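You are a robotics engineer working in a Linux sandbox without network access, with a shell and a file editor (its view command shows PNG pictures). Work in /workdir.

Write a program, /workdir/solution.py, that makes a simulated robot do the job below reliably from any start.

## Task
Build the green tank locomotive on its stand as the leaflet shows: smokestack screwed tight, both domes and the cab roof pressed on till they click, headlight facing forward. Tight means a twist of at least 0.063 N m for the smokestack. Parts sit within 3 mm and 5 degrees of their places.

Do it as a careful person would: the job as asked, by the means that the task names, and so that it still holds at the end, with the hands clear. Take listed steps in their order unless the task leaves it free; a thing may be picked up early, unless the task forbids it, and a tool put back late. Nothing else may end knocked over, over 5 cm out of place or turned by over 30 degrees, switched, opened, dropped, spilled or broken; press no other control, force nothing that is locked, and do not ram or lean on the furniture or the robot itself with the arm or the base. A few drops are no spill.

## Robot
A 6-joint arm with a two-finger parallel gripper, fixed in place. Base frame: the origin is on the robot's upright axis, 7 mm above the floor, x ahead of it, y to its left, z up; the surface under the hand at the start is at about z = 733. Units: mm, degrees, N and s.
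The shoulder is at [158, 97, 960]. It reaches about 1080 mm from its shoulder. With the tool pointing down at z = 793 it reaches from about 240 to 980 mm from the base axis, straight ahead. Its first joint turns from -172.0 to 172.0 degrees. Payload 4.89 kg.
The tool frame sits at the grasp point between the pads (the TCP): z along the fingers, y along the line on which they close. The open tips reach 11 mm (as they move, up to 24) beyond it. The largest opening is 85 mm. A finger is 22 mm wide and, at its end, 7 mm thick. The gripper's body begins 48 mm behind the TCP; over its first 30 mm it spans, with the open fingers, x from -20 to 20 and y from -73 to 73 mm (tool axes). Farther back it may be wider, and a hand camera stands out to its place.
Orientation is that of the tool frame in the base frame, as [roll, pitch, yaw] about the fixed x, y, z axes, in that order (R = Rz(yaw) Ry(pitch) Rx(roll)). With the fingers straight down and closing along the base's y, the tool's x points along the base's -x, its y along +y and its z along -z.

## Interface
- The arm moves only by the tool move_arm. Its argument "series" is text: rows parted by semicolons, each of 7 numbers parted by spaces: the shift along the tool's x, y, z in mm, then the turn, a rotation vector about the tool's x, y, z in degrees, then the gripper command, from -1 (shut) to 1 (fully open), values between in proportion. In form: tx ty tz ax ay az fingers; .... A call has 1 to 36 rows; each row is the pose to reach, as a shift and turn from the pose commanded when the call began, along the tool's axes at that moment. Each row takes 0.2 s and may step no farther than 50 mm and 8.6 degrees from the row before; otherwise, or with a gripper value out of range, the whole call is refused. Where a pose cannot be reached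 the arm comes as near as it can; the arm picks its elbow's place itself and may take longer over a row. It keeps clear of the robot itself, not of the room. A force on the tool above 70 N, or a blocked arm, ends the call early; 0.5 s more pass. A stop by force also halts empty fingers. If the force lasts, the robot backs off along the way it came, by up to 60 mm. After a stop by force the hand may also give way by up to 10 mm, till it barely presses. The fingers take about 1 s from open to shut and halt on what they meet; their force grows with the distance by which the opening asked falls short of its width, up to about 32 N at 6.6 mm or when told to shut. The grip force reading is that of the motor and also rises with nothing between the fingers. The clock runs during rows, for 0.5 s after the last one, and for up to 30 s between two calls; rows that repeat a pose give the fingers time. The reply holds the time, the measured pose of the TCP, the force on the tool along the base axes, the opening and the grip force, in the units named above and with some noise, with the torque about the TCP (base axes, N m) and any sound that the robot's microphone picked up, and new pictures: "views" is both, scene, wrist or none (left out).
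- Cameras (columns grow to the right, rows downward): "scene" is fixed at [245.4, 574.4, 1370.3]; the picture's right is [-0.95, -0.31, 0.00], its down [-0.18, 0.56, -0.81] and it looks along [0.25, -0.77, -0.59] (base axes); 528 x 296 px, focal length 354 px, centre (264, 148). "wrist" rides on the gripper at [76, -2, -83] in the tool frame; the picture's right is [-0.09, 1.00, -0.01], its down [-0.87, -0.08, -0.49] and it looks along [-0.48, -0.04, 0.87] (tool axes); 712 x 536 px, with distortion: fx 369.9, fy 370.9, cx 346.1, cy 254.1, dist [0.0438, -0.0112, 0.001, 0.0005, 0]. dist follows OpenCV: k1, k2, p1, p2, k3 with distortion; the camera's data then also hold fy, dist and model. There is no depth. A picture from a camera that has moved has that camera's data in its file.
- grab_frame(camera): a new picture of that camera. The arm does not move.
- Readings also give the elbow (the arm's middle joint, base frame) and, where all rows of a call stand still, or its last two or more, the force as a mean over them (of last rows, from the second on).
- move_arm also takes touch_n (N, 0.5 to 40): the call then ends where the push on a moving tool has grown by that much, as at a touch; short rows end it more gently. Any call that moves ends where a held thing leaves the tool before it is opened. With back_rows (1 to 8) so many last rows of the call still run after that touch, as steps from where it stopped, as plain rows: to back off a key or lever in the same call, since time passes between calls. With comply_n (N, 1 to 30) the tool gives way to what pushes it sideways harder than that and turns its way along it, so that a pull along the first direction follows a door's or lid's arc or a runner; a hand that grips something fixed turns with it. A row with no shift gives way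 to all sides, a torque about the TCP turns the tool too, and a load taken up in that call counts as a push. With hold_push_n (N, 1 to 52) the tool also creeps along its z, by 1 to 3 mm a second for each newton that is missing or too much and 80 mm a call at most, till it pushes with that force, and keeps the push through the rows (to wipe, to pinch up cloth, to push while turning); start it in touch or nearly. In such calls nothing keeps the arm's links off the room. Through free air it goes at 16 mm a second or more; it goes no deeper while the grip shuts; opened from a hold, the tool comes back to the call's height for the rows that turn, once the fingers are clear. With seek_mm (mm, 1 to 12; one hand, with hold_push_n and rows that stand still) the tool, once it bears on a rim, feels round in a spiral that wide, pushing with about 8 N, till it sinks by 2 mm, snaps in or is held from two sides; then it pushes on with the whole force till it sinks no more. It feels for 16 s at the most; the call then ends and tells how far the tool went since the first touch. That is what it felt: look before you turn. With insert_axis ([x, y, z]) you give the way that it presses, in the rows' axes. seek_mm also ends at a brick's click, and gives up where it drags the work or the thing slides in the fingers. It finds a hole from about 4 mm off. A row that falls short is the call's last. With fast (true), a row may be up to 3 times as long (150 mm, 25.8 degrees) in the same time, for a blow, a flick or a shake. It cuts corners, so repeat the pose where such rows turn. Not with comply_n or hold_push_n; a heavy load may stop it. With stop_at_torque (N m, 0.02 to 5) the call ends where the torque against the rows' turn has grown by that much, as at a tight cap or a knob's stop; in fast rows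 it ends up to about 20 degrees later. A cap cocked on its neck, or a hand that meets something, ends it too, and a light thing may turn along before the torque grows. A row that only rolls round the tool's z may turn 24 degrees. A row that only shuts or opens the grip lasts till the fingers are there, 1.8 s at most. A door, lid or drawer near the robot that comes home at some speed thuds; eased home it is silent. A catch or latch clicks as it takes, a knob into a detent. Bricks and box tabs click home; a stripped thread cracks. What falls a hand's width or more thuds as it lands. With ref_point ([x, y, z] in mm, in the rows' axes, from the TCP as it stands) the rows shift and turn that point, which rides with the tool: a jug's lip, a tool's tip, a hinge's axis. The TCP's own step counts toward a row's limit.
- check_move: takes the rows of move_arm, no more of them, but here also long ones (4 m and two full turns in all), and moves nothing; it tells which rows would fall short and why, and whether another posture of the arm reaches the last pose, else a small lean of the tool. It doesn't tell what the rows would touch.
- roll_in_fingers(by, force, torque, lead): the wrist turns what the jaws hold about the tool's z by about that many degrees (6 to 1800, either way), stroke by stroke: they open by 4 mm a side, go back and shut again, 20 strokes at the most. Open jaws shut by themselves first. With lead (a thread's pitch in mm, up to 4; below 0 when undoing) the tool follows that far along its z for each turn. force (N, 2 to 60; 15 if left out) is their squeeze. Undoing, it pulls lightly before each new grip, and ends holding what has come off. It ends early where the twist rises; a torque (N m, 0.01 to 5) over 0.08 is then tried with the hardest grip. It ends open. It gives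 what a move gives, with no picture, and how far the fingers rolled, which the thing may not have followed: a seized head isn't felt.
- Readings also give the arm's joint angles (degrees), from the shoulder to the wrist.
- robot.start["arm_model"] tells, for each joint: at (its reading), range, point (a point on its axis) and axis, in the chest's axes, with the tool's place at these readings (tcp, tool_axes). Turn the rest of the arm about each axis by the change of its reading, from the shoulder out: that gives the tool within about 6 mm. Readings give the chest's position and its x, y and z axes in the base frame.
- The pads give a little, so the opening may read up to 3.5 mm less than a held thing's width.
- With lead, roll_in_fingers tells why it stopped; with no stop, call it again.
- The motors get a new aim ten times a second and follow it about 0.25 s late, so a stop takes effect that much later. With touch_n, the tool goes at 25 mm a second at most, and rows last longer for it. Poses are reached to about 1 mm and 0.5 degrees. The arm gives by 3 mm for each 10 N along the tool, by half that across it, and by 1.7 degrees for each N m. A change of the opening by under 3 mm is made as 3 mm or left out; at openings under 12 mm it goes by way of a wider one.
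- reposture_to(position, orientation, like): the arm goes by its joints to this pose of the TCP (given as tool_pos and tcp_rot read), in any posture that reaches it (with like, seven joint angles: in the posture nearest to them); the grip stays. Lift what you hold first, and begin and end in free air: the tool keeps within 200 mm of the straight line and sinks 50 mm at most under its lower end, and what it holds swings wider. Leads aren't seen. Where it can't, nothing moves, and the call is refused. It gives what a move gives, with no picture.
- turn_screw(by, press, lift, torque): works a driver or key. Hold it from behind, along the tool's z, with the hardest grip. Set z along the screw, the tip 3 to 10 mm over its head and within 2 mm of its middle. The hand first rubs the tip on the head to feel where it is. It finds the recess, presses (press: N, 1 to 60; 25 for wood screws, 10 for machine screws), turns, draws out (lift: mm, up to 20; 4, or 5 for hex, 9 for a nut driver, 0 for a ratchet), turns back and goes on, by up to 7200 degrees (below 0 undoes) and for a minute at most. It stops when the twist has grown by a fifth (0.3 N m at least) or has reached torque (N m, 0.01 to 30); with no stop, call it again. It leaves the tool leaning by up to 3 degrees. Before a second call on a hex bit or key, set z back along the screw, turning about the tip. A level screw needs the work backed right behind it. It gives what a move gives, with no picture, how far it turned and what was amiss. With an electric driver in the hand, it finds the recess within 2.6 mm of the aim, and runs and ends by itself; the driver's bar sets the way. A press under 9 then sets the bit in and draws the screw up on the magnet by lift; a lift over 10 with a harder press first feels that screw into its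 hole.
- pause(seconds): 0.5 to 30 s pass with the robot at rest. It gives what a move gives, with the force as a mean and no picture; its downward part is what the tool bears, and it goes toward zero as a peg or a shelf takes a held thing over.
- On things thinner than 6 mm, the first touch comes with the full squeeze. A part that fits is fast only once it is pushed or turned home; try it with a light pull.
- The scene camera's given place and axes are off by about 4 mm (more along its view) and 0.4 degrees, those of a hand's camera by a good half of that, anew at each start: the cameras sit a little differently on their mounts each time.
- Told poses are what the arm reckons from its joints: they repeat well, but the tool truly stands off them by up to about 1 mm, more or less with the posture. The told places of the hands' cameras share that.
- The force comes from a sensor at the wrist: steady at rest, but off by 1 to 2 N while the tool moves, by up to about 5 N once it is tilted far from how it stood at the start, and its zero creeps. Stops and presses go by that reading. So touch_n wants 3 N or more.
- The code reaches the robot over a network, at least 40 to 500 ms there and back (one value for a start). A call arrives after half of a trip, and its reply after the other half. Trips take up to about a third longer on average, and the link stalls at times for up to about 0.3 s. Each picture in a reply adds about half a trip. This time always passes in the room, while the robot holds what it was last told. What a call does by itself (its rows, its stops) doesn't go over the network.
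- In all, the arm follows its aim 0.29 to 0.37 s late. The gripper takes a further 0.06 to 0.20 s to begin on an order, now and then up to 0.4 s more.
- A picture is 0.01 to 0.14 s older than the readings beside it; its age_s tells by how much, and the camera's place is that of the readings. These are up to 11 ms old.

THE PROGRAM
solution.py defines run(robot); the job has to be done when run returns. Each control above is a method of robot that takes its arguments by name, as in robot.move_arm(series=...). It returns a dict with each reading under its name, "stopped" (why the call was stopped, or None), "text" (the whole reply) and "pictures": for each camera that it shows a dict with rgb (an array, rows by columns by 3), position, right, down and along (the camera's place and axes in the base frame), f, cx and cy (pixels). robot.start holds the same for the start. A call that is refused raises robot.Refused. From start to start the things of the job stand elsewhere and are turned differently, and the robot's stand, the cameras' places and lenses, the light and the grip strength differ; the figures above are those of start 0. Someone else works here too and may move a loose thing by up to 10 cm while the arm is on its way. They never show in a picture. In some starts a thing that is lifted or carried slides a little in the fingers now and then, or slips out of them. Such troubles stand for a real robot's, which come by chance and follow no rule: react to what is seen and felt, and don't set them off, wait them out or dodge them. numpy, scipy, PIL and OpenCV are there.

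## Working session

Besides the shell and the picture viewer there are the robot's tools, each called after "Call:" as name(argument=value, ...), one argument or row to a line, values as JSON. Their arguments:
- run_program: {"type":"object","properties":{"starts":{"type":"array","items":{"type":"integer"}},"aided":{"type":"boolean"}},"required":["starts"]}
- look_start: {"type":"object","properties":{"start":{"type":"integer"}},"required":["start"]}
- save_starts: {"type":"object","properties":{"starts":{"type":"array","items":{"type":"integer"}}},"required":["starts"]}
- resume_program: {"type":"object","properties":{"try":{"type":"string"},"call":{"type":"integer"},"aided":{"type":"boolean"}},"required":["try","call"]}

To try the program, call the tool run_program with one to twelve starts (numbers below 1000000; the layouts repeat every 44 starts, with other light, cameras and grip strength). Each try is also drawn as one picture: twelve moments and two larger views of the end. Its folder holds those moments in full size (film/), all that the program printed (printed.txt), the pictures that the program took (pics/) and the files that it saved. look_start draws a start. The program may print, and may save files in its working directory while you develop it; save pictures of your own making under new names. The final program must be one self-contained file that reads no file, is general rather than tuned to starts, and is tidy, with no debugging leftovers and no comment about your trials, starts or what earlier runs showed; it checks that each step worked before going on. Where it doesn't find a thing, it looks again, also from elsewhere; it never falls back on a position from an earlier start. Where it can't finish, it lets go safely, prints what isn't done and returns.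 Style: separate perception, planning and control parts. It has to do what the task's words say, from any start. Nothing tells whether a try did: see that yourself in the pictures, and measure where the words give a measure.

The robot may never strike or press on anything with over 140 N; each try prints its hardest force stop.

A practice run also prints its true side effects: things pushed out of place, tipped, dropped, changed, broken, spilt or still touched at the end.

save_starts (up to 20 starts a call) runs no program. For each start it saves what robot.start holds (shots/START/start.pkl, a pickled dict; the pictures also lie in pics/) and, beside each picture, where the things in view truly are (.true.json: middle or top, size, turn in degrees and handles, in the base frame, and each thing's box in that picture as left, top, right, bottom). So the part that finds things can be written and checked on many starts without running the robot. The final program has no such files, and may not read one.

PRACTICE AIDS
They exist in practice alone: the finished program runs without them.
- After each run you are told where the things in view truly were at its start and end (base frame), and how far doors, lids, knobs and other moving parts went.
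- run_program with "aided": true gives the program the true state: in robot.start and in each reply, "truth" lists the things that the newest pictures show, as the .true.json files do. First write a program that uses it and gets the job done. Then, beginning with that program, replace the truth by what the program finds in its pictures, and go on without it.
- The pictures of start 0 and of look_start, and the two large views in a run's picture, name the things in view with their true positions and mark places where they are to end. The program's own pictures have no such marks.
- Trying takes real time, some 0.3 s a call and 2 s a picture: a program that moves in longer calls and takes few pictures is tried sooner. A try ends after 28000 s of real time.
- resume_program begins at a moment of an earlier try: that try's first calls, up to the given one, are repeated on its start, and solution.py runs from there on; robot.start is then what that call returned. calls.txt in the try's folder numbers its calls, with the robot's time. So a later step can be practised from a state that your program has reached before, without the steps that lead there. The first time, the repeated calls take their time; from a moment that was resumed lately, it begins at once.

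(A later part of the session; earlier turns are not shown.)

```bash
cd /workdir && cat src/20_kit.py src/25_hand.py
```

```text
# ======================================================================================
# The kit: shapes, grips and the leaflet's steps (nominal sizes; x forward, z up)
# ======================================================================================

GREEN, BLACK, BRASS, RED, STEEL, GREY, COPPER, SPOKES, COAL, BROWN, MAT, PLY, WOOD, PAPER = range(14)

AXLES, MOTOR_X, NOTCH_X, REAR_PEG_X, FRONT_PEG_X = (-32, 4, 40), -14, 71, -57, 52
TANK_X, TANK_Y, BUNKER_X = -2, 23.5, -87
STEAM_X, SAND_X, STACK_X, LAMP_X, BOILER_TOP = -34, 2, 38, 56, 37.7
BOARD_HALF, BOARD_Y, BOARD_THICKNESS, BOARD_RIM = (400, 155), 50, 9.2, 4
CHOCK_XS, CHOCK_YS = (154, 174, 216, 236, 278, 298), (-82, -38)
LEAFLET_HALF, LEAFLET_HEIGHT, LEAFLET_SLOPE = 210, 297, 62.5


def stand_solids():
    """The stand with the frame on it; its origin lies on the kit's board."""
    half, floor, top, end, slot, pocket = 13.85, 29, 48, 91.3, 2.85, 8.2

    def block(start, stop, leads=(2, 2)):
        return box(BLACK, (start, stop), half, (floor, top), (*leads, 2, 3))

    rear, middle, front = AXLES
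    return [
        box(BROWN, 118, 38, (1.5, 10)), box(BLACK, end, half, (22, floor)),
        block(-end, rear - slot, (0, 2)), block(rear + slot, MOTOR_X - pocket),
        block(MOTOR_X + pocket, middle - slot), block(middle + slot, front - slot),
        block(front + slot, NOTCH_X - 10, (2, 0)), block(NOTCH_X + 10, end, (2, 0)),
        box(BLACK, span(MOTOR_X, pocket), pocket, (floor, 36.4)),
        box(BLACK, span(NOTCH_X, 10), half, (floor, 36)),
        box(BRASS, span(REAR_PEG_X, 8), 5, (top, 59), (1.2, 1.2, 1.2, 2)),
        box(BRASS, span(FRONT_PEG_X, 3.5), 5, (top, 59), (1.2, 1.2, 1.2, 2)),
        *mirrored(1, box(STEEL, 116, span(17.1, 0.9), (14, 16.7)),
                  box(BLACK, span(MOTOR_X, pocket + 1), (pocket, half), (floor, top), (0, 0, 2, 3)))]


def board_solids():
    """The kit's board with its chocks, in the stand's frame."""
    return [box(MAT, BOARD_HALF[0], span(BOARD_Y, BOARD_HALF[1]), (-BOARD_THICKNESS, 0)),
            *(box(PLY, span(x, 4), CHOCK_YS, (0, 5)) for x in CHOCK_XS)]


def wheelset_solids():
    """Its origin lies in the middle of the axle."""
    return [rod(STEEL, 1, (0, 0), (-14.5, 14.5), 2.4, 16), *mirrored(
        1, rod(STEEL, 1, (0, 0), (14.5, 15.2), 15.2, 32), rod(STEEL, 1, (0, 0), (15.2, 19), 13.9, 32),
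        rod(BLACK, 1, (0, 0), (14.4, 14.5), 11.7), rod(SPOKES, 1, (0, 0), (19, 19.1), 11.7))]


def motor_solids():
    return [box(BLACK, 8, 8, (1.2, 12)), box(BLACK, 6.8, 6.8, (0, 1.2)),
            rod(STEEL, 2, (0, 0), (12, 30), 7.75), rod(BRASS, 2, (0, 0), (30, 35), 6.3)]


def cylinder_solids():
    return [box(BLACK, 9.6, 15, (10, 20)), *mirrored(
        1, box(BLACK, 9.2, (15, 26.2), (9.3, 18.2)), rod(GREEN, 0, (22.2, 6.6), (-9.8, 9.8), 5.8),
        rod(BRASS, 0, (22.2, 6.6), (-10.1, 10.1), 5, 16))]


def running_board_solids():
    half, end, beam, plate, rib, lead = 29, 98, 94.2, (12, 16), (16, 22), (1, 1, 1, 1.6)
    holes = [(span(REAR_PEG_X, 8.3), 5.3), (span(MOTOR_X, 8.7), 8.7), (span(FRONT_PEG_X, 3.8), 5.3)]
    stops = [-end, *(x for xs, _ in holes for x in xs), end]
    return [
        *(box(BLACK, stops[k:k + 2], half, plate) for k in range(0, 8, 2)),
        *mirrored(1, *(box(BLACK, xs, (y, half), plate) for xs, y in holes),
                  box(RED, beam, (half - 1.5, half), (8.4, 12)),
                  box(BRASS, span(TANK_X, 12), span(TANK_Y, 2.2), rib, lead)),
        *mirrored(0, box(RED, (beam, end), half, (0, 12)), box(BLACK, (end, 105.7), 2.8, (4, 8.4))),
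        box(BRASS, span(BUNKER_X, 2.8), 10, rib, lead)]


def tank_solids():
    return [box(GREEN, 28, 5.5, (0, 26.8)), rod(BRASS, 2, (0, 0), (26.8, 29.3), 3.4, 16)]


def boiler_solids():
    axis, radius, back, smokebox, front, top = (0, 20), 16.6, -63, 32, 60, BOILER_TOP
    peg = [(top, 3), (43.3, 3), (44.5, 2)]
    return [
        rod(GREEN, 0, axis, (back, smokebox), radius, 32), box(GREEN, (back, -29), radius, (0, 20)),
        rod(BLACK, 0, axis, (smokebox, front), 17, 32),
        *(rod(BRASS, 0, axis, span(x, 0.6), 16.8, 32) for x in (-28, -12, 16, 31.2)),
        box(BLACK, (19, 33), 10, (0, 8)), box(BLACK, (36, 54), 11, (0, 8)),
        rod(BRASS, 2, (STEAM_X, 0), (31, top), 10), lathe(BRASS, 2, (STEAM_X, 0), peg, 16),
        rod(GREEN, 2, (SAND_X, 0), (32, top), 8.5), lathe(BRASS, 2, (SAND_X, 0), peg, 16),
        rod(BLACK, 2, (STACK_X, 0), (33, top), 8),
        lathe(STEEL, 2, (STACK_X, 0), [(top, 2), (44.8, 2), (46, 1)], 12),
        box(BLACK, span(LAMP_X, 6), 6, (34, top)),
        box(BRASS, span(LAMP_X, 2.4), 2.4, (top, 43.9), (0.7, 0.7, 0.7, 1.2))]


def cab_solids():
    x, y, wall, walls, porthole = 19, 28, 2.5, (4, 46), (19, 38)
    return [
        box(BLACK, x, y, (0, 4)),
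        *mirrored(0, box(GREEN, (x - wall, x), y, walls), *mirrored(
            1, rod(BRASS, 0, porthole, (x, x + 0.1), 4.8, 16),
            rod(BLACK, 0, porthole, (x, x + 0.2), 3.8, 16))),
        *mirrored(1, box(GREEN, x - wall, (y - wall, y), walls),
                  box(BRASS, 12, (y, y + 0.1), (27, 42)), box(BLACK, 10.8, (y, y + 0.2), (28.2, 40.8)))]


def bunker_solids():
    return [box(GREEN, 9.5, 26, (0, 23.8)), box(COAL, 6, 23, (23.8, 24.4))]


def stack_solids():
    return [lathe(BLACK, 2, (0, 0), [(0, 7.6), (2.5, 7)]), rod(BLACK, 2, (0, 0), (2.5, 20.3), 7),
            rod(COPPER, 2, (0, 0), (20.3, 23.3), 8.3), rod(BLACK, 2, (0, 0), (23.3, 23.4), 5.3)]


def dome_solids(material, radius, shoulder, height):
    cap = [(shoulder + (height - shoulder) * math.sin(a), radius * math.cos(a))
           for a in np.radians([0, 18, 36, 54, 70, 84])]
    return [lathe(material, 2, (0, 0), [(0, radius + 0.5), *cap])]


def headlight_solids():
    return [box(RED, 6, 6, (0, 13.7)), rod(BRASS, 2, (0, 0), (13.7, 16.6), 2.1, 12),
            rod(BRASS, 0, (0, 7.9), (6, 7.8), 4.8), rod(STEEL, 0, (0, 7.9), (7.8, 8.1), 4.1, 16)]


def roof_solids():
    x, y, under, eave, crown = 21, 29.5, 5, 9.8, 15
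    arch = [(v * y, eave + (crown - eave) * (1 - v * v)) for v in np.linspace(-1, 1, 13)]
    section = [(-y, under), (y, under), *arch]
    return [Solid(GREY, np.array([(end, *yz) for end in (-x, x) for yz in section]), smooth=True),
            box(GREY, 16.4, 25.4, (0, under)), box(GREY, 6, 6, (crown - 0.2, crown + 0.9))]


@dataclass(frozen=True)
class Grip:
    """Where the pads may take a part: the axis they close along, and the patch they cover."""
    axis: int
    width: float
    length: float           # the patch's half length, level and across the closing axis
    heights: tuple
    middles: tuple = (0,)   # places for the patch along its length, the best first
    cost: float = 0.0


@dataclass(frozen=True, eq=False)
class Kind:
    """A kind of part. rests lists which of its directions may point up, the usual one first."""
    name: str
    solids: list
    turns: int              # how many headings look and fit alike
    rests: tuple
    grips: tuple
    spin: int = None        # the axis about which it is round


WHEELSET = Kind("wheelset", wheelset_solids(), 2, (Z, Y),
                (Grip(1, 38, 7, (-6, 8)), Grip(0, 28.4, 2, (-1, 1), (16.7, -16.7), 12)), spin=1)
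MOTOR = Kind("motor", motor_solids(), 4, (Z, X, -Z), (Grip(1, 15.6, 0, (17, 30)),))
CYLINDERS = Kind("cylinder block", cylinder_solids(), 2, (Z, X, -Z),
                 (Grip(1, 57, 8, (5, 8)), Grip(0, 19.2, 8, (11, 19), cost=4)))
RUNNING_BOARD = Kind("running board", running_board_solids(), 1, (Z, -Z, Y, -Y),
                     (Grip(1, 58, 9, (8, 16), (0, 15, -15, 30, -30, 45, -45)),))
TANK = Kind("side tank", tank_solids(), 2, (Z, Y, -Z),
            (Grip(1, 11, 9, (14, 26), (0, 8, -8, 16, -16)), Grip(0, 56, 5, (11, 25), cost=2)))
BOILER = Kind("boiler", boiler_solids(), 1, (Z, Y, -Y),
              (Grip(1, 33.6, 9, (14, 22), (0, 8, 15, 20, 26, -12, 38)),))
CAB = Kind("cab", cab_solids(), 2, (Z, X, Y, -Z),
           (Grip(1, 56, 9, (27, 44)), Grip(0, 38, 9, (27, 44), cost=3), Grip(1, 56, 9, (4, 22), cost=6)))
BUNKER = Kind("coal bunker", bunker_solids(), 2, (Z, X, -Z, Y),
              (Grip(1, 52, 7, (12, 23)), Grip(0, 19, 9, (10, 23), (0, 12, -12), 3)))
STACK = Kind("smokestack", stack_solids(), 24, (X, Z, -Z), (Grip(1, 16, 0, (11, 22)),), spin=2)
SAND_DOME = Kind("sand dome", dome_solids(GREEN, 7.8, 9, 15.2), 24, (Z, X, -Z),
                 (Grip(1, 16, 0, (4, 9)),), spin=2)
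STEAM_DOME = Kind("steam dome", dome_solids(BRASS, 9.4, 12.4, 19.3), 24, (Z, X, -Z),
                  (Grip(1, 19, 0, (4.5, 12)),), spin=2)
HEADLIGHT = Kind("headlight", headlight_solids(), 1, (Z, Y, -Y, X, -X, -Z),
                 (Grip(1, 12, 5, (5, 13)), Grip(0, 14, 3, (5, 11), cost=6)))
ROOF = Kind("cab roof", roof_solids(), 2, (Z, -Z), (Grip(0, 42, 9, (5, 13)), Grip(1, 59, 9, (4, 9), cost=2)))

LARGEST_FIRST = (RUNNING_BOARD, BOILER, CAB, BUNKER, TANK, CYLINDERS, WHEELSET, ROOF, MOTOR, STACK,
                 STEAM_DOME, SAND_DOME, HEADLIGHT)


@dataclass(frozen=True, eq=False)
class Seat:
    """Where a part belongs on its host (the stand, if none), how deep it slips on, what holds it."""
    name: str
    kind: Kind
    host: Kind
    place: tuple
    depth: float
    fastening: str = None


LEAFLET = (
    *(Seat(f"{which} wheelset", WHEELSET, None, (x, 0, 31.3), 19)
      for which, x in zip(("rear", "middle", "front"), AXLES)),
    Seat("cylinder block", CYLINDERS, None, (NOTCH_X, 0, 26), 22),
    Seat("motor", MOTOR, None, (MOTOR_X, 0, 36), 12),
    Seat("running board", RUNNING_BOARD, None, (0, 0, 36), 23),
    Seat("left side tank", TANK, RUNNING_BOARD, (TANK_X, TANK_Y, 16), 6),
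    Seat("right side tank", TANK, RUNNING_BOARD, (TANK_X, -TANK_Y, 16), 6),
    Seat("boiler", BOILER, None, (26, 0, 52), 29),
    Seat("cab", CAB, None, (REAR_PEG_X, 0, 52), 37),
    Seat("coal bunker", BUNKER, RUNNING_BOARD, (BUNKER_X, 0, 16), 46),
    Seat("smokestack", STACK, BOILER, (STACK_X, 0, BOILER_TOP), 9, "thread"),
    Seat("sand dome", SAND_DOME, BOILER, (SAND_X, 0, BOILER_TOP), 7, "click"),
    Seat("steam dome", STEAM_DOME, BOILER, (STEAM_X, 0, BOILER_TOP), 7, "click"),
    Seat("headlight", HEADLIGHT, BOILER, (LAMP_X, 0, BOILER_TOP), 7),
    Seat("cab roof", ROOF, CAB, (0, 0, 41), 5, "click"))
# ======================================================================================
# The hand's shape, in the tool's frame
# ======================================================================================

FULL_OPENING = 85.0
PAD_HALF = 11.0
DOWN = np.diag([-1.0, 1.0, -1.0])


def tip_reach(opening):
    """How far the fingertips stand beyond the TCP; they swing forward as they close."""
    return math.sqrt(57.5 ** 2 - (opening / 2 - 5.7) ** 2) - 33.0


def hand_boxes(opening):
    """Low and high corners of boxes round the hand's half at y > 0, from the fingertip back."""
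    y, tip = opening / 2, tip_reach(opening)
    return np.array([
        [(-PAD_HALF, y, tip - 38), (PAD_HALF, y + 8, tip)],
        [(-PAD_HALF, y, tip - 38), (PAD_HALF, y + 14, tip - 10)],
        [(-14, y + 6, tip - 45), (14, y + 24, tip - 25)],
        [(-20, y + 1, -64), (20, y + 32, tip - 38)],
        [(-20, max(0, y - 12), -64), (20, y + 32, tip - 48)],
        [(-20, 0, -96), (20, max(68, y + 32), -52)],
        [(-38, 0, -96), (38, 44, -76)],
        [(-44, 0, -230), (44, 44, -96)],
        [(38, 0, -135), (108, 34, -58)]])


def hand_body(opening):
    """As much of the hand as its own camera sees."""
    solids = [box(BLACK, *zip(low - 0.4, high + 0.4)) for low, high in hand_boxes(opening)[:-2]]
    return Body(mirrored(1, *solids))
```

```bash
cd /workdir && cat src/30_perception.py src/35_site.py
```

```text
# ======================================================================================
# Perception: pictures, and matching a body's edges in them
# ======================================================================================

def tool_pose(reading):
    rotation = Rotation.from_euler("xyz", reading["tcp_rot"], degrees=True)
    return pose(rotation.as_matrix(), reading["tool_pos"])


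def camera_pose(picture):
    axes = np.array([picture["right"], picture["down"], picture["along"]], float).T
    return pose(Rotation.from_matrix(axes).as_matrix(), picture["position"])


def sample(image, pixels, interpolation=cv2.INTER_LINEAR):
    """An image's values at a grid of (column, row) places."""
    return cv2.remap(image, np.asarray(pixels, np.float32), None, interpolation,
                     borderMode=cv2.BORDER_REPLICATE)


class View:
    """An undistorted picture, with the places of its camera and of the hand before it."""

    def __init__(self, reading, camera="wrist", correction=np.eye(4)):
        picture = reading["pictures"][camera]
        self.lens = np.array([[picture["f"], 0, picture["cx"]],
                              [0, picture.get("fy", picture["f"]), picture["cy"]], [0, 0, 1]], float)
        self.focal = float(picture["f"])
        rgb = np.asarray(picture["rgb"], np.float32)
        self.size = np.array(rgb.shape[1::-1])
        source = cv2.initUndistortRectifyMap(
            self.lens, np.array(picture.get("dist", np.zeros(5)), float), None, self.lens,
            tuple(self.size), cv2.CV_32FC2)[0]
        self.rgb = np.clip(sample(rgb, source, cv2.INTER_CUBIC), 0, 255)
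        self.told = camera_pose(picture)
        self.camera = self.told @ correction
        self.tool = tool_pose(reading)
        self.hand = [(hand_body(reading["width"]), self.tool)] if camera == "wrist" else []
        self.filled = self.inside(source, 1)
        self.free = self.filled & ~self.cover(self.hand, 3)

    def project(self, points):
        """Pixels of points that are given in the camera's frame."""
        scaled = points[..., :2] / np.maximum(points[..., 2:], 1.0)
        return scaled * self.lens[[0, 1], [0, 1]] + self.lens[:2, 2]

    def pixels(self, points):
        return self.project(carry(inverse(self.camera), points))

    def inside(self, pixels, margin=3):
        return ((pixels > margin) & (pixels < self.size - 1 - margin)).all(axis=-1)

    def read(self, image, points):
        """What an image of this view shows at a grid of points; nothing outside the picture."""
        return cv2.remap(np.asarray(image, np.float32), self.pixels(points).astype(np.float32), None,
                         cv2.INTER_LINEAR, borderMode=cv2.BORDER_CONSTANT)

    def shows(self, point):
        return bool(self.read(self.free, point[None, None]) > 0.99)

    def cover(self, placed, grow=0, material=None):
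        """The pixels that some (body, frame) pairs hide, or just their pieces of one material."""
        mask = np.zeros(self.rgb.shape[:2], np.uint8)
        for body, frame in placed:
            to_camera = inverse(self.camera) @ frame
            for solid in (s for s in body.solids if material in (None, s.material)):
                corners = carry(to_camera, solid.corners)
                if corners[:, 2].max() > 1:
                    hull = cv2.convexHull(np.round(self.project(corners) * 4).astype(np.int32))
                    cv2.fillConvexPoly(mask, hull, 1, cv2.LINE_8, 2)
        return cv2.dilate(mask, np.ones((2 * grow + 1,) * 2, np.uint8)) > 0

    @cached_property
    def smooth(self):
        return cv2.GaussianBlur(self.rgb, (0, 0), 0.8)

    @cached_property
    def brightness(self):
        return self.smooth.mean(axis=2)

    @cached_property
    def warmth(self):
        """High on wood, near zero on the mat and on paper; beside it, where that can be told."""
        warmth = np.log(self.smooth[..., 0] + 5) - np.log(self.smooth[..., 2] + 5)
        return np.dstack([warmth, self.free & (self.brightness > 40)])


class Outline:
    """The edges that a body shows in a view, each with the picture's edges found across it."""

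    STEP = 0.5

    def __init__(self, view, body, frame, reach, others=()):
        self.view = view
        self.choose_edges(body, frame, others)
        if len(self.points):
            self.search(reach)

    def choose_edges(self, body, frame, others):
        view = self.view
        ends, share, length, normals, sharp = body.edges
        to_camera = inverse(view.camera) @ frame
        eye = inverse(to_camera)[:3, 3]
        a, b = body.corners[ends[:, 0]], body.corners[ends[:, 1]]
        points = a + share[:, None] * (b - a)
        facing = (np.einsum("nkj,nj->nk", normals, eye - points) > 0).sum(axis=1)
        pixels = view.project(carry(to_camera, points))
        index = np.flatnonzero(((facing == 1) | sharp & (facing == 2)) & view.inside(pixels))
        index = index[view.filled[tuple(pixels[index, ::-1].T.astype(int))]]
        rays = points[index] - eye
        distance = np.linalg.norm(rays, axis=1)
        across = np.cross(rays / distance[:, None], unit(b[index] - a[index]))
        seen_length = length[index] * np.linalg.norm(across, axis=1) * view.focal / distance
        across = unit(across) * (0.6 * distance / view.focal)[:, None]
        sides = unit(np.vstack([rays - across, rays + across]))
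        depth, material, normal = (v.reshape(2, len(rays), *v.shape[1:]) for v in body.cast(eye, sides))
        depth = np.minimum(depth, 1e4)
        real = (material[0] != material[1]) | ((normal[0] * normal[1]).sum(axis=1) < 0.85)
        beside = sides.reshape(normal.shape) * depth[..., None] - rays
        adjoins = (abs((beside * normal).sum(axis=2)) < 0.35) & (abs(depth - distance) < 6)
        real &= adjoins.any(axis=0) & (adjoins | (depth > distance - 0.5)).all(axis=0)
        real &= (material != COAL).all(axis=0)
        for other, place in (*view.hand, *others):
            into = inverse(place) @ frame
            blocked = other.cast(carry(into, eye), sides @ into[:3, :3].T)[0].reshape(2, -1)
            real &= blocked.min(axis=0) > distance - 1.5
        self.index = index[real]
        self.points, self.pixels = points[self.index], pixels[self.index]
        self.materials, self.length = material[:, real], seen_length[real]
        along = unit(view.project(carry(to_camera, self.points + 0.1 * unit(b - a)[self.index])) - self.pixels)
        self.normals = np.column_stack([-along[:, 1], along[:, 0]])

    def search(self, reach):
        """Find the strongest colour steps within reach (pixels) of each edge point."""
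        offsets = np.arange(-reach - 1.5, reach + 1.6, self.STEP)
        line = self.pixels[:, None] + offsets[:, None] * self.normals[:, None]
        along = (self.normals[:, ::-1] * (1, -1))[:, None]
        profile = sum(sample(self.view.rgb, line + k * along, cv2.INTER_CUBIC) for k in (-1.2, 0, 1.2)) / 3
        slope = np.linalg.norm(profile[:, 3:] - profile[:, :-3], axis=2)
        before, peak, after = slope[:, :-2], slope[:, 1:-1], slope[:, 2:]
        exact = offsets[2:-3] + self.STEP * (0.5 + 0.5 * (after - before) / np.maximum(2 * peak - before - after, 1e-3))
        strength = peak ** 2 / (peak ** 2 + 12.0 ** 2) * (peak >= before) * (peak > after)
        strength *= np.sqrt(peak / (cv2.dilate(peak, np.ones((1, 15))) + 1e-3))
        best = np.argsort(-strength, axis=1)[:, :2 + round(reach / 3)]
        self.offsets = np.clip(np.take_along_axis(exact, best, 1), -50, 50)
        self.strength = np.take_along_axis(strength, best, 1)

    def residuals(self, frame, tolerance):
        """Points in the base frame, pixel errors, their gradients by the points, and support."""
        view = self.view
        points = carry(frame, self.points)
        local = carry(inverse(view.camera), points)
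        moved = ((view.project(local) - self.pixels) * self.normals).sum(axis=1)
        errors = moved[:, None] - self.offsets
        support = self.strength * np.exp(-0.5 * (errors / tolerance) ** 2)
        pick = np.arange(len(points)), support.argmax(axis=1)
        sideways = self.normals * view.focal / local[:, 2:]
        gradient = np.column_stack([sideways, -(sideways * local[:, :2]).sum(axis=1) / local[:, 2]])
        return points, errors[pick], gradient @ view.camera[:3, :3].T, support[pick]


@dataclass
class Belief:
    """Where a body should be: a pose, and its spread (mm and degrees) along some axes."""
    frame: np.ndarray
    spread: tuple = (6, 6, 6, 12, 12, 12)
    axes: np.ndarray = field(default_factory=lambda: AXES)

    def stiffness(self):
        weights = np.kron(np.eye(2), self.axes) / np.append(self.spread[:3], np.radians(self.spread[3:]))
        return weights @ weights.T


def outlines(body, frame, views, reach, others=()):
    """A body's outline in each view that shows it, searched within reach (mm), and that in pixels."""
    for view in views:
        distance = np.linalg.norm(carry(frame, body.centre) - view.camera[:3, 3])
        pixels = float(np.clip(reach * view.focal / distance, 2, 24))
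        outline = Outline(view, body, frame, pixels, others)
        if len(outline.points) > 3:
            yield outline, pixels


def edge_weights(outline, support, tolerance):
    return support * outline.length / (5 * tolerance ** 2)


def fit_edges(body, belief, views, reaches, others=(), frame=None):
    """The pose at which a body's edges lie best on those in the pictures, coarse to fine."""
    frame = belief.frame if frame is None else frame
    stiffness = belief.stiffness()
    for reach in reaches:
        found = list(outlines(body, frame, views, reach, others))
        for narrowing in (0.5, 0.4, 0.33):
            pivot = carry(frame, body.centre)
            normal, pull = stiffness.copy(), stiffness @ step_between(belief.frame, frame, body.centre)
            for outline, pixels in found:
                points, errors, gradient, support = outline.residuals(frame, narrowing * pixels)
                jacobian = np.hstack([gradient, np.cross(points - pivot, gradient)])
                weighted = jacobian.T * edge_weights(outline, support, narrowing * pixels)
                normal += weighted @ jacobian
                pull += weighted @ errors
            frame = nudged(frame, -np.linalg.solve(normal, pull), pivot)
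    return frame


def sideways_shift(body, frame, view, reach, others=()):
    """The shift across the line of sight, within reach, that puts most of a body's edges on edges."""
    across = swing(Z, carry(frame, body.centre) - view.camera[:3, 3])
    shifts = grid(*[np.linspace(-reach, reach, 25)] * 2, 0).reshape(-1, 3) @ across.T
    for outline, pixels in outlines(body, frame, [view], reach, others):
        steps = np.arange(-30, 31) * pixels / 30
        nearness = np.exp(-0.5 * ((steps[:, None, None] - outline.offsets) / max(1.0, pixels / 14)) ** 2)
        support = (nearness * outline.strength).max(axis=2)
        moved = shifts @ outline.residuals(frame, 1)[2].T
        rows = np.clip(np.round(moved * 30 / pixels), -30, 30).astype(int) + 30
        return shifts[np.argmax(np.take_along_axis(support, rows, 0) @ outline.length)]
    return np.zeros(3)


def edge_support(body, frame, views, others=()):
    """The share of a body's edges that the pictures bear out, and their length in pixels."""
    borne = length = 0.0
    for outline, pixels in outlines(body, frame, views, 1.2, others):
        borne += outline.residuals(frame, max(0.9, 0.35 * pixels))[3] @ outline.length
        length += outline.length.sum()
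    return borne / max(length, 20.0), length
# ======================================================================================
# Perception: the workplace, from the board down to the stand and the leaflet
# ======================================================================================

NOMINAL_SURFACE, NOMINAL_SCALE = 748.0, 0.96


@dataclass(eq=False)
class Thing:
    """Something in the room. slack is how much farther the hand keeps from it."""
    body: Body
    frame: np.ndarray
    kind: Kind = None
    slack: float = 0.0
    merit: float = 0.0

    @property
    def centre(self):
        return carry(self.frame, self.body.centre)

    @property
    def corners(self):
        return carry(self.frame, self.body.corners)

    def holds(self, point, margin):
        """Whether a point lies within a margin of the thing's bounding box."""
        local = carry(inverse(self.frame), point)
        return bool(((local > self.body.low - margin) & (local < self.body.high + margin)).all())


def placed(things):
    return [(thing.body, thing.frame) for thing in things]


class Site:
    """All that is known of the workplace."""

    def __init__(self, frame, scale, leaflet):
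        self.scale = scale
        self.stand = Thing(Body(stand_solids(), scale), frame)
        self.board = Thing(Body(board_solids(), scale, spacing=4), frame)
        self.leaflet = leaflet
        self.table = frame[2, 3] - BOARD_THICKNESS * scale
        self.bodies = {kind: Body(kind.solids, scale, 2.5 if kind in LARGEST_FIRST[:3] else 1.5)
                       for kind in LARGEST_FIRST}
        self.built = {}
        self.loose = []
        self.mat, self.wood = np.full(3, 5.2), np.array([0.0, -0.15, -0.55])

    @property
    def model(self):
        """The stand and all that is built on it."""
        return [self.stand, *self.built.values()]

    @property
    def things(self):
        return [self.board, self.leaflet, *self.model, *self.loose]

    def on_board(self, points):
        """Points in the stand's frame at nominal size, and how far inside the board's edge they lie."""
        local = carry(inverse(self.stand.frame), points) / self.scale
        return local, np.minimum(BOARD_HALF[0] - abs(local[..., 0]),
                                 BOARD_HALF[1] - abs(local[..., 1] - BOARD_Y))

    def support(self, points):
        """The height of the table, the board or the model under some points."""
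        heights = np.where(self.on_board(points)[1] > 0, self.stand.frame[2, 3], self.table)
        sky = points.reshape(-1, 3) * (1, 1, 0) + Z * (self.table + 200)
        for thing in self.model:
            near = np.flatnonzero(np.linalg.norm((sky - thing.centre)[:, :2], axis=1) < thing.body.radius)
            depth = thing.body.cast(carry(inverse(thing.frame), sky[near]), np.tile(-thing.frame[2, :3], (len(near), 1)))[0]
            heights.flat[near] = np.maximum(heights.flat[near], sky[near, 2] - depth)
        return heights

    def host(self, seat):
        return next(thing for thing in self.model if thing.kind is seat.host)

    def place(self, seat):
        return self.host(seat).frame @ shift(*np.multiply(seat.place, self.scale))


def find_board(views):
    """The rough pose of the pale board on the wooden table, with y toward the robot; or None."""
    cell = 6.0
    plane = grid(np.arange(-350, 1300, cell), np.arange(-1200, 1200, cell), NOMINAL_SURFACE)
    wood = mat = np.zeros(plane.shape[:2], np.float32)
    for view in views:
        warmth, light = view.read(view.warmth, plane), view.read(view.brightness, plane)
        woodiness = (2 * ramp(warmth[..., 0], 0.1, 0.4) - 1) * warmth[..., 1]
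        level = np.median(light[woodiness > 0.5]) if (woodiness > 0.5).any() else 100.0
        wood, mat = np.maximum(wood, woodiness), np.maximum(mat, -woodiness * ramp(light / level, 0.6, 0.9))
    window, matches = grid(*[np.arange(-80, 81) * cell] * 2, 0), []
    for angle in np.arange(0, 180, 3.0):
        outside = (abs(window @ turn(Z, angle))[..., :2] - np.multiply(BOARD_HALF, NOMINAL_SCALE)).max(axis=2)
        inner, ring = outside < 0, (outside >= 0) & (outside < 45)
        score = cv2.filter2D(mat - wood, -1, inner / inner.sum() - ring / ring.sum(),
                             borderType=cv2.BORDER_CONSTANT)
        matches.append((score.max(), pose(turn(Z, angle), plane.reshape(-1, 3)[score.argmax()])))
    score, board = max(matches, key=lambda match: match[0])
    if score < 0.45:
        return None
    return board @ turned(Z, 180) if board[:2, 1] @ board[:2, 3] > 0 else board


def border_contrast(views, inner, outer):
    """For each row of point pairs, the share that lies with inner off the wood and outer on it."""
    contrast, seen = 0, 0.5
    for view in views:
        a, b = view.read(view.warmth, inner), view.read(view.warmth, outer)
        both = a[..., 1] * b[..., 1] > 0.99
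        contrast, seen = contrast + both * np.tanh((b[..., 0] - a[..., 0]) / 0.25), seen + both
    return (contrast / seen).mean(axis=1)


def level_poses(frame, trials):
    """A frame shifted by each trial's x, y, z and turned about its own z by the fourth number."""
    return frame @ poses(trials[:, :3], trials[:, 3:4] * Z)


def fit_board(rough, views):
    """The board's pose and the kit's size, from the border between the mat and its wooden rim."""
    half = np.subtract(BOARD_HALF, BOARD_RIM)

    def border(out):
        xs, ys = (np.linspace(-0.95, 0.95, n) * h for n, h in zip((20, 10), half))
        return np.vstack([*grid(xs, span(0, half[1] + out), 0), *grid(span(0, half[0] + out), ys, 0)])

    sides = [np.vstack([border(sign * out) for out in (1, 3, 9, 25)]) for sign in (-1, 1)]

    def score(trials):
        frames, scales = level_poses(rough, trials), NOMINAL_SCALE + trials[:, 4, None, None]
        return border_contrast(views, *(carry(frames, side * scales) for side in sides))

    best = climb(score, (15, 15, 8, 2, 0.03), rounds=18)[0]
    return level_poses(rough, best[None])[0], NOMINAL_SCALE + best[4]


def rough_calibration(frame, scale, views):
    """Shifts of the stand and of the camera on its mount that explain where each view sees the stand."""
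    body, correction = Body(stand_solids(), scale), np.eye(4)
    for reach in (10, 6, 3):
        rows, seen = [0.2 * np.eye(6)], [np.zeros(6)]
        for view in views:
            view.camera = view.told @ correction
            sight = unit(carry(frame, body.centre) - view.camera[:3, 3])
            rows.append((AXES - np.outer(sight, sight)) @ np.hstack([AXES, -view.camera[:3, :3]]))
            seen.append(sideways_shift(body, frame, view, reach))
        step = np.linalg.lstsq(np.vstack(rows), np.concatenate(seen))[0]
        frame, correction = shift(*step[:3]) @ frame, correction @ shift(*step[3:])
    return frame, correction


def calibrate(frame, scale, views):
    """Fit the stand's pose and size together with the error in the hand camera's given place."""
    views = [view for view in views if view.shows(carry(frame, 30 * Z))]
    (frame, correction), nominal = rough_calibration(frame, scale, views), scale
    spread = np.concatenate([(30, 30, 30), np.radians((0.1, 0.1, 10)), (3, 3, 3), np.radians((0.3,) * 3), [0.04]])
    for reach in (3, 3, 2, 2, 1.5, 1, 1, 1):
        body = Body(stand_solids(), scale)
        for view in views:
            view.camera = view.told @ correction
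        drift = np.concatenate([np.zeros(3), np.cross(Z, frame[:3, 2]), step_between(np.eye(4), correction),
                                [scale / nominal - 1]])
        normal, pull = np.diag(spread ** -2), drift / spread ** 2
        for outline, pixels in outlines(body, frame, views, reach):
            points, errors, gradient, support = outline.residuals(frame, 0.4 * pixels)
            camera, arms = outline.view.camera, points - frame[:3, 3]
            seen = gradient @ camera[:3, :3]
            jacobian = np.column_stack([gradient, np.cross(arms, gradient), -seen,
                                        -np.cross(carry(inverse(camera), points), seen),
                                        (arms * gradient).sum(axis=1)])
            weighted = jacobian.T * edge_weights(outline, support, 0.4 * pixels)
            normal += weighted @ jacobian
            pull += weighted @ errors
        step = -np.linalg.solve(normal, pull)
        frame, scale = nudged(frame, step[:6], frame[:3, 3]), scale * (1 + step[12])
        correction = correction @ nudged(np.eye(4), step[6:12], np.zeros(3))
    return frame, scale, correction, min(edge_support(body, frame, [view])[0] for view in views)


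def find_stand(board, scale, views):
    """The stand's pose, trying the board both ways round; or None."""
    body = Body(stand_solids(), scale)
    guesses = [Belief(board @ turned(Z, angle) @ shift(y=-BOARD_Y * scale), (3, 3, 3, 0.1, 0.1, 1))
               for angle in (0, 180)]
    frames = [fit_edges(body, guess, views, (4, 3, 2)) for guess in guesses]
    supports = [edge_support(body, frame, views)[0] for frame in frames]
    return frames[np.argmax(supports)] if max(supports) > 0.45 else None


def find_leaflet(board, scale, views):
    """The leaflet that leans behind the board, told by its white margin against the wood; or None."""
    lean = turned(X, -LEAFLET_SLOPE)
    rough = board @ shift(y=-BOARD_HALF[1] - 45, z=-BOARD_THICKNESS * scale)

    def border(out):
        points = np.vstack([*grid(np.linspace(-190, 190, 20), [out], 0),
                            *grid(span(0, LEAFLET_HALF + out), np.linspace(-10, -90, 8), 0)])
        return np.maximum(carry(lean, points), (-np.inf, -np.inf, 0))

    sides = [np.vstack([border(sign * out) for out in (2, 6, 18, 45)]) for sign in (-1, 1)]

    def score(trials):
        return border_contrast(views, *(carry(level_poses(rough, trials), side) for side in sides))

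    best, contrast = climb(score, (60, 25, 0.01, 4), rounds=14, count=200)
    sheet = Body([box(PAPER, LEAFLET_HALF, (-LEAFLET_HEIGHT, 0), (-4, 0))], spacing=8)
    return Thing(sheet, level_poses(rough, best[None])[0] @ lean, slack=4, merit=contrast) if contrast > 0.2 else None
```

```bash
cd /workdir && cat src/40_parts.py dev/env.py dev/t7.py dev/record.py dev/collect2.py dev/build.py
```

```text
# ======================================================================================
# Perception: finding loose parts by their colours and edges
# ======================================================================================

# Colours are logarithms of ratios to the mat's: lightness and its spread, tint (red over
# green, green over blue), and the tint's spread along and across its hue.
COLOURS = {
    GREEN: (-0.96, 0.35, (-0.34, 0.30), 0.18, 0.09), BLACK: (-1.20, 0.33, (0.025, 0.02), 0.05, 0.03),
    BRASS: (-0.70, 0.45, (0.20, 0.82), 0.30, 0.07), RED: (-1.05, 0.35, (0.60, 0.08), 0.22, 0.16),
    STEEL: (-0.42, 0.28, (0.025, 0.04), 0.06, 0.02), GREY: (-0.38, 0.22, (0.022, 0.06), 0.02, 0.01),
    COPPER: (-0.85, 0.40, (0.38, 0.34), 0.20, 0.07), SPOKES: (-1.25, 0.35, (0.55, 0.07), 0.25, 0.16),
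    COAL: (-1.15, 0.30, (-0.23, 0.22), 0.20, 0.05), BROWN: (-1.10, 0.35, (0.36, 0.30), 0.14, 0.08),
    MAT: (-0.08, 0.20, (0.001, 0.004), 0.014, 0.008), PLY: (-0.25, 0.28, (0.14, 0.28), 0.15, 0.025)}
PART_MATERIALS = range(BROWN)
STRAY_COLOUR = -4.5
LEAST_MERIT = 0.33


def likelihood(colours, lightness, spread, tint, along, across):
    """The log density of each pixel's colour for a material."""
    hue = unit(tint)
    axes = np.array([(1 / spread, 0, 0), (0, *hue / along), (0, *hue[::-1] * (1, -1) / across)])
    scaled = cv2.transform(colours, np.column_stack([axes, -axes @ (lightness, *tint)]))
    squares = cv2.transform(scaled * scaled, np.ones((1, 3)))
    return np.maximum(-0.5 * squares - math.log(15.75 * spread * along * across), STRAY_COLOUR)


def colour_evidence(view, site):
    """For each pixel and material, from -1 to 1: whether it shows that rather than the empty workplace."""
    pixels = grid(*map(np.arange, view.size), 1).astype(np.float32)
    rays, eye = cv2.transform(pixels, view.camera[:3, :3] @ np.linalg.inv(view.lens)), view.camera[:3, 3]
    inside = site.on_board(eye + rays * ((site.stand.frame[2, 3] - eye[2]) / np.minimum(rays[..., 2:], -0.01)))[1]
    leaflet = view.cover(placed([site.leaflet]), 2)
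    bare = view.free & ~leaflet & ~view.cover(placed(site.model + site.loose), 2)
    logs = np.log(view.smooth + 10)

    def typical(region, otherwise):
        if region.sum() < 4000:
            return otherwise
        values = logs[region][::7]
        return np.median(values[values.sum(axis=1) >= np.percentile(values.sum(axis=1), 35)], axis=0)

    site.mat = typical(bare & (inside > BOARD_RIM + 3), site.mat)
    site.wood = typical(bare & (inside < -8) & (inside > -45), site.mat + site.wood) - site.mat
    mixing = np.array([(1 / 3, 1 / 3, 1 / 3), (1, -1, 0), (0, 1, -1)])
    colours = cv2.transform(logs, np.column_stack([mixing, -mixing @ site.mat]))
    density = {material: likelihood(colours, *colour) for material, colour in COLOURS.items()}
    lightness, *tint = mixing @ site.wood
    wood = likelihood(colours, lightness - 0.1, 0.22, tint, 0.05, 0.02)

    backdrop = np.where(inside < 3, wood, STRAY_COLOUR)
    for material in density:
        region = view.cover(placed([site.board, *site.model]), 2, material)
        if material in (MAT, PLY):
            region = inside > 1 if material == MAT else region | (abs(inside + 2) < BOARD_RIM + 5)
        backdrop = np.where(region, np.maximum(backdrop, density[material]), backdrop)
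    table = cv2.erode((view.free & ((wood > 0) | (inside > 0))).astype(np.uint8), np.ones((5, 5)))
    if table.any():
        cv2.fillConvexPoly(table, cv2.convexHull(cv2.findNonZero(table)), 1)
    known = view.free & ~leaflet & ((table > 0) | (inside > -30))
    return np.dstack([np.clip((density[material] - backdrop) / 4, -1, 1) * known for material in PART_MATERIALS])


def surface(body, eye, count):
    """About count points that a body shows to an eye in its frame, their materials, and the area seen."""
    across = swing(Z, body.centre - eye)
    flat = (body.corners - body.centre) @ across
    low, size = flat.min(axis=0)[:2] * 1.1, np.ptp(flat, axis=0)[:2] * 1.1
    spots = low + size * (np.outer(np.arange(2 * count), (0.7548776662, 0.5698402910)) % 1)
    rays = unit(body.centre + spots @ across[:, :2].T - eye)
    depth, material, _ = body.cast(eye, rays)
    hit = material >= 0
    return eye + rays[hit] * depth[hit, None], material[hit], size.prod() * hit.mean()


def resting(body, up):
    """The pose of a body that lies on z = 0 with its middle over the origin."""
    frame = pose(swing(up, Z)) @ shift(*-body.centre)
    return shift(z=-carry(frame, body.corners)[:, 2].min()) @ frame


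@cache
def templates(body, kind):
    """For each way a part may rest: its poses at all headings, their points, the materials and the area."""
    result = []
    for up in kind.rests:
        rest = resting(body, up)
        eyes = carry(inverse(rest), [turn(Z, a) @ (200, 0, 400) for a in range(0, 360, 60)])
        points, materials, areas = zip(*(surface(body, eye, 16) for eye in eyes))
        period = 15 if kind.spin is not None and abs(up[kind.spin]) == 1 else 360 / kind.turns if abs(up[2]) == 1 else 360
        headings = np.linspace(0, period, math.ceil(period / min(15, 450 / body.radius)), endpoint=False)
        frames = np.array([turned(Z, a) @ rest for a in headings])
        result.append((frames, carry(frames, np.vstack(points)), np.concatenate(materials), np.mean(areas)))
    return result


class Search:
    """Explains what stands out from the empty workplace in some views as parts of the kit."""

    CELL, LAYERS, BORDER = 3.0, 19, 38

    def __init__(self, site, views):
        self.site, self.views = site, views
        self.evidence = [colour_evidence(view, site) for view in views]
        self.found = []

    def colour_score(self, body, frame, count=90):
        """A function that tells, for poses near a frame, how well a body's colours match (-1 to 1)."""
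        samples = [(view, evidence, *surface(body, carry(inverse(frame), view.camera[:3, 3]), count)[:2])
                   for view, evidence in zip(self.views, self.evidence)
                   if view.read(view.free, carry(frame, body.corners)[None]).mean() > 0.3]
        seen = sum(view.read(view.free, carry(frame, points)[None]).mean() for view, _, points, _ in samples)

        def score(frames):
            return sum((view.read(evidence, carry(frames, points))[:, np.arange(len(points)), materials].mean(axis=1)
                        for view, evidence, points, materials in samples), np.zeros(len(frames))) / max(seen, 0.8)

        return score

    def rate(self, kind, frame):
        """The part at this pose, with its merit: how well both its colours and its edges are borne out."""
        body = self.site.bodies[kind]
        colour = self.colour_score(body, frame, 300)(frame[None])[0]
        edges = edge_support(body, frame, self.views, self.hiders(body, frame))[0]
        return Thing(body, frame, kind, slack=1.5, merit=max(colour, 0) ** 0.5 * edges)

    def hiders(self, body, frame):
        centre = carry(frame, body.centre)
        return placed(thing for thing in self.site.model + self.found
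                      if thing.body.distance(carry(inverse(thing.frame), centre[None]))[0] < body.radius + 50)

    def refine(self, kind, frame):
        """The part that fits best near a rough pose."""
        body = self.site.bodies[kind]
        lean = min(14, 300 / body.radius)
        for spread in np.array([(3, 3, 3, lean, lean, lean), (1.5, 1.5, 1.5, lean / 2, lean / 2, lean / 2)]):
            colours, centre = self.colour_score(body, frame), carry(frame, body.centre)
            centred = shift(*-centre) @ frame

            def moved(trials):
                return poses(centre + trials[:, :3], trials[:, 3:]) @ centred

            best, score = climb(lambda t: colours(moved(t)) - 0.004 * ((t / spread) ** 2).sum(axis=1), spread, 5, 60)
            frame = moved(best[None])[0]
            if score < 0.2:
                return Thing(body, frame, kind)
        twins = [frame @ shift(*body.centre) @ turned(Z, angle) @ shift(*-body.centre)
                 for angle in ((0, 90, 180, 270) if kind.turns == 1 else (0,))]
        fits = [fit_edges(body, Belief(twin, (2, 2, 2, 6, 6, 6)), self.views, (3, 2, 1.2), self.hiders(body, twin))
                for twin in twins if twin is twins[0] or self.colour_score(body, twin)(twin[None])[0] > 0.6 * score]
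        return max((self.rate(kind, fit) for fit in fits), key=lambda thing: thing.merit)

    def accept(self, thing):
        self.found.append(thing)
        for view, evidence in zip(self.views, self.evidence):
            evidence[view.cover(placed([thing]), 1)] = 0

    def volume(self, floor):
        """The views' mean evidence in layers of cells above a floor, with an empty border round it."""
        layers = np.zeros((self.LAYERS, *floor.shape[:2], len(PART_MATERIALS)), np.float32)
        for k, layer in enumerate(layers):
            points, seen = floor + Z * (k * self.CELL), np.zeros(floor.shape[:2], np.float32)
            for view, evidence in zip(self.views, self.evidence):
                values = view.read(evidence, points)
                layer += values
                seen += values.any(axis=2)
            layer /= np.maximum(seen, 1.3)[..., None]
        return np.pad(layers, ((0, 0), (self.BORDER,) * 2, (self.BORDER,) * 2, (0, 0)))

    def guesses(self, kinds, centre, half):
        """Rough poses round a centre, as (evidence, kind, pose), the strongest first."""
        site, frame = self.site, pose(self.site.stand.frame[:3, :3], centre)
        floor = carry(frame, grid(*(np.arange(-h, h + 1, self.CELL) for h in half), 0))
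        floor[..., 2] = site.support(floor)
        volume = self.volume(floor)
        filled = volume[1:6, self.BORDER:-self.BORDER, self.BORDER:-self.BORDER].max(axis=(0, 3)) > 0.5
        rows, columns = np.nonzero(cv2.blur(filled.astype(np.float32), (7, 7)) > 0.15)
        strides = np.array(volume.strides) // volume.itemsize
        cells = (rows + self.BORDER) * strides[1] + (columns + self.BORDER) * strides[2]
        guesses = []
        for kind in kinds if len(cells) else ():
            for frames, points, materials, area in templates(site.bodies[kind], kind):
                steps = np.minimum(np.round(points[..., ::-1] / self.CELL).astype(int), (self.LAYERS - 1, 99, 99))
                scores = np.array([volume.take(offsets[:, None] + cells).mean(axis=0)
                                   for offsets in steps @ strides[:3] + materials])
                best = np.zeros(floor.shape[:2], np.float32)
                best[rows, columns] = scores.max(axis=0)
                peaks = (best > 0.15) & (best == cv2.dilate(best, np.ones((9, 9))))
                guesses += [(scores[:, k].max() * area, kind,
                             pose(frame[:3, :3], floor[rows[k], columns[k]]) @ frames[scores[:, k].argmax()])
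                            for k in np.flatnonzero(peaks[rows, columns])]
        return sorted(guesses, key=lambda guess: -guess[0])

    def run(self, kinds, centre, half):
        """Find parts of these kinds; at each spot the likeliest guesses compete."""
        guesses = [Thing(self.site.bodies[kind], frame, kind) for _, kind, frame in self.guesses(kinds, centre, half)]
        while guesses:
            rivals = [guess for guess in guesses if np.linalg.norm((guess.centre - guesses[0].centre)[:2]) < 14][:5]
            best = max((self.refine(guess.kind, guess.frame) for guess in rivals),
                       key=lambda thing: thing.merit * thing.body.radius ** 0.25)
            guesses = [guess for guess in guesses if guess not in rivals]
            if best.merit > LEAST_MERIT:
                self.accept(best)
                guesses = [guess for guess in guesses if not best.holds(guess.centre, 5)]
        return self.found
import os; os.environ['OMP_NUM_THREADS']=os.environ['OPENBLAS_NUM_THREADS']='1'
import glob,pickle,json,time,sys
for _f in sorted(glob.glob('/workdir/src/*.py')): exec(compile(open(_f).read(),_f,'exec'))
cv2.setNumThreads(1); np.set_printoptions(precision=2,suppress=True,linewidth=170)
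NAMES={'red driving wheelset':WHEELSET,'can motor':MOTOR,'cylinder block':CYLINDERS,'running board':RUNNING_BOARD,'side tank':TANK,'green boiler':BOILER,'green cab':CAB,'coal bunker':BUNKER,'red headlight':HEADLIGHT,'cab roof':ROOF,'smokestack':STACK,'green sand dome':SAND_DOME,'brass steam dome':STEAM_DOME}
def draw(view,pairs,zoom=None,n=300,others=()):
    im=(255*(view.rgb[:,:,::-1]/255)**0.75).astype(np.uint8); A=np.array([[1.,0,0],[0,1,0]])
    if zoom is not None:
        p=view.pixels(carry(zoom[1],zoom[0].corners)); c=(p.min(0)+p.max(0))/2; z=n/((p.max(0)-p.min(0)).max()*1.25+16)
        A=np.array([[z,0,n/2-c[0]*z],[0,z,n/2-c[1]*z]]); im=cv2.warpAffine(im,A,(n,n),flags=cv2.INTER_CUBIC)
    im=np.ascontiguousarray(im)
    for b,f in pairs:
        o=Outline(view,b,f,3,[q for q in others if q[1] is not f])
        if len(o.points):
            for p,w in zip(o.pixels@A[:,:2].T+A[:,2],o.residuals(f,1)[3]): cv2.circle(im,tuple((p*8).astype(int)),5,(255,255,0) if w>0.25 else (0,0,255),-1,cv2.LINE_AA,3)
    return im
def sheet(L,cols,name='a'):
    L=list(L)+[L[0]*0]*(-len(L)%cols); cv2.imwrite(f'/workdir/tmp/{name}.jpg',np.vstack([np.hstack(L[i:i+cols]) for i in range(0,len(L),cols)]))
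def load(rn,pics=True):
    """replies of a run by call number"""
    files={c:iter(sorted(glob.glob(f'/workdir/runs/{rn}/pics/*_{c}.png'),key=lambda p:int(p.split('/')[-1].split('_')[0]))) for c in('scene','wrist')}
    R={}; f=open(f'/workdir/runs/{rn}/rec.pkl','rb')
    while True:
        try: n,name,kw,r=pickle.load(f)
        except Exception: break
        r['call']=name; r['kw']=kw; r['n']=n; r['run']=rn; R[n]=r
        for c,p in (r.get('pictures') or {}).items(): p['file']=next(files[c],None)
    return R
def full(r):
    return dict(r,pictures={c:dict(p,rgb=cv2.imread(p['file'])[:,:,::-1].copy()) for c,p in (r.get('pictures') or {}).items()})
def survey_of(st):
    rn=f'009_start{st}'; R=load(rn); tags=pickle.load(open(f'/workdir/runs/{rn}/tags.pkl','rb'))
    F,s,C,LF=pickle.load(open('/workdir/tmp/sites.pkl','rb'))[rn]
    site=Site(F,s,Thing(Body([box(PAPER, LEAFLET_HALF, (-LEAFLET_HEIGHT, 0), (-4, 0))], spacing=8),LF,slack=4))
    V=[View(full(R[n]),correction=C) for n in tags]
    T={}
    for n in list(tags)[:8]:
        for o in R[n]['truth']:
            if o['name'] in NAMES: T[o['name'],tuple(o['centre'])]=o
    return site,V[:8],V[8:],list(T.values())
STARTS=(12,2,6,1,16,0,19,22,4,5)
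from env import *
ims=[]
for st in [int(a) for a in sys.argv[2:]] or STARTS:
    site,V,W,T=survey_of(st); t0=time.time(); S=Search(site,V); t1=time.time()
    n=[0]; r0=S.refine
    def ref(k,f): n[0]+=1; return r0(k,f)
    S.refine=ref
    found=S.run(LARGEST_FIRST,site.board.centre,(470,290)); t2=time.time(); used=set(); good=[]
    for o in T:
        k=NAMES[o['name']]; m=[t for t in found if t.kind is k and np.linalg.norm(t.centre-o['centre'])<6]
        if m:
            t=m[0]; used.add(t); tilt=angle_between(t.frame[:3,2],Z); good.append((round(float(t.merit),2),k.name))
            dy=abs(wrap((heading(t.frame[:3,1])+90-o['yaw'])*k.turns))/k.turns if k.turns<24 and o['tilt']<20 else 0
            if k is not WHEELSET and abs(tilt-o['tilt'])>7 or dy>7: print('  pose',k.name,round(tilt),o['tilt'],round(dy),round(t.merit,2))
        else:
            print('  MISS',k.name,o['tilt'],site.on_board(np.array(o['centre']))[0].round(),sum(v.shows(np.array(o['centre'])) for v in V))
            vs=sorted([v for v in V if v.shows(np.array(o['centre']))],key=lambda v:np.linalg.norm(v.camera[:3,3]-o['centre']))
            if vs: ims.append(draw(vs[0],placed(found),(site.bodies[k],shift(*(o['centre']-site.bodies[k].centre))),200)); cv2.putText(ims[-1],f'{st} miss {k.name}',(2,12),0,0.4,(0,0,255))
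    for t in found:
        if t not in used:
            print('  false',t.kind.name,round(t.merit,2),site.on_board(t.centre)[0].round())
            v=min(V,key=lambda v:np.linalg.norm(v.camera[:3,3]-t.centre)-999*v.shows(t.centre)); ims.append(draw(v,placed([t]),placed([t])[0],200)); cv2.putText(ims[-1],f'{st} false {t.kind.name}',(2,12),0,0.4,(255,0,0))
    print(st,len(found),n,round(t1-t0,1),round(t2-t1,1),sorted(good)[:3],flush=True)
if ims: sheet(ims[:40],8,sys.argv[1])
import pickle as _pk, time as _tm, traceback as _tb
_LOG=open('log.txt','w'); _REC=open('rec.pkl','wb'); _T0=_tm.time(); np.set_printoptions(precision=2,suppress=True,linewidth=200)
def log(*a): print(*a,file=_LOG,flush=True)
class Recorder:
    def __init__(s,robot):
        s.robot=robot; s.Refused=robot.Refused; s.n=0; s.start=robot.start; s.save('start',{},robot.start)
    def save(s,name,kw,r):
        q=dict(r)
        if q.get('pictures'): q['pictures']={c:{k:v for k,v in p.items() if k!='rgb'} for c,p in q['pictures'].items()}
        _pk.dump((s.n,name,kw,q),_REC); _REC.flush()
    def __getattr__(s,name):
        def call(**kw):
            s.n+=1
            try: r=getattr(s.robot,name)(**kw)
            except s.Refused as e:
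                s.save(name,kw,{'refused':str(e)}); log(s.n,'REFUSED',name,e); raise
            s.save(name,kw,r); return r
        return call
def run(robot):
    robot=Recorder(robot); pl=Planner(robot.start); arm=Arm(robot,pl.kinematics); tags={}
    def look(tag,*a):
        for tool in itertools.islice(pl.viewpoints(*a),6):
            for way in itertools.islice(pl.routes(arm.tool,tool,85),3):
                if arm.can_follow(way):
                    r=arm.follow(way,look=True); tags[robot.n]=tag; log(robot.n,tag,len(way),np.round(gap(tool,pl.viewpoint(*a))),(inverse(tool)@arm.tool)[:3,3],turn_vector((inverse(tool)@arm.tool)[:3,:3]),r['time_s'],round(_tm.time()-_T0)); return View(r)
                log('cannot follow')
        log('NO VIEW',tag,a)
    B=find_board([View(robot.start,c) for c in('scene','wrist')]); bearing=heading(-B[:3,1])
    V=[look('survey',carry(B,[x,y,0]),310,bearing,5) for y,xs in ((95,(330,110,-110,-330)),(-75,(-330,-110,110,330))) for x in xs]; V=[v for v in V if v]
    B,s=fit_board(B,V); F=find_stand(B,s,V); L=find_leaflet(B,s,V); pl.site=Site(F,s,L); pl.floor=F[2,3]+55
    W=[look('stand',carry(F,[x,0,35]),d,bearing+y,sl) for y,sl,d,x in [(90,43,170,0),(0,48,140,50),(0,0,200,0),(0,48,140,-50),(-90,43,170,0),(180,10,190,0)]]; W=[v for v in W if v]
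    F2,s2,C,sup=calibrate(F,s,W+V)
    print(round(L.merit,2),round(s,4),round(s2,4),F2[:3,3],C[:3,3],turn_vector(C[:3,:3]),round(sup,2),round(_tm.time()-_T0))
    _pk.dump(tags,open('tags.pkl','wb'))
    # how well small corrections converge
    T=arm.tool@shift(3,2,-4)@turned(Z,2)
    for i in range(4):
        arm.send([T,T]); log('settle',(inverse(T)@arm.tool)[:3,3],turn_vector((inverse(T)@arm.tool)[:3,:3]))
    for i in range(2):
        arm.send([arm.tool]*3); log('wait',(inverse(T)@arm.tool)[:3,3],turn_vector((inverse(T)@arm.tool)[:3,:3]))
    for dz in (20,-20,20,-20):
        arm.send([shift(z=dz*k/8)@T for k in (1,2,3,4,5,6,7,8,8)],touch_n=5); T=shift(z=dz)@T; log('z',(inverse(T)@arm.tool)[:3,3],turn_vector((inverse(T)@arm.tool)[:3,:3]))
"""python dev/build.py [extra.py ...]: concatenate src (and dev extras) into solution.py"""
import glob,sys
def source(extras=()):
    return '\n\n'.join(open(f).read() for f in sorted(glob.glob('/workdir/src/*.py'))+list(extras))
if __name__=='__main__':
    s=source(sys.argv[1:]); compile(s,'solution.py','exec'); open('/workdir/solution.py','w').write(s); print(len(s.splitlines()),'lines')
```

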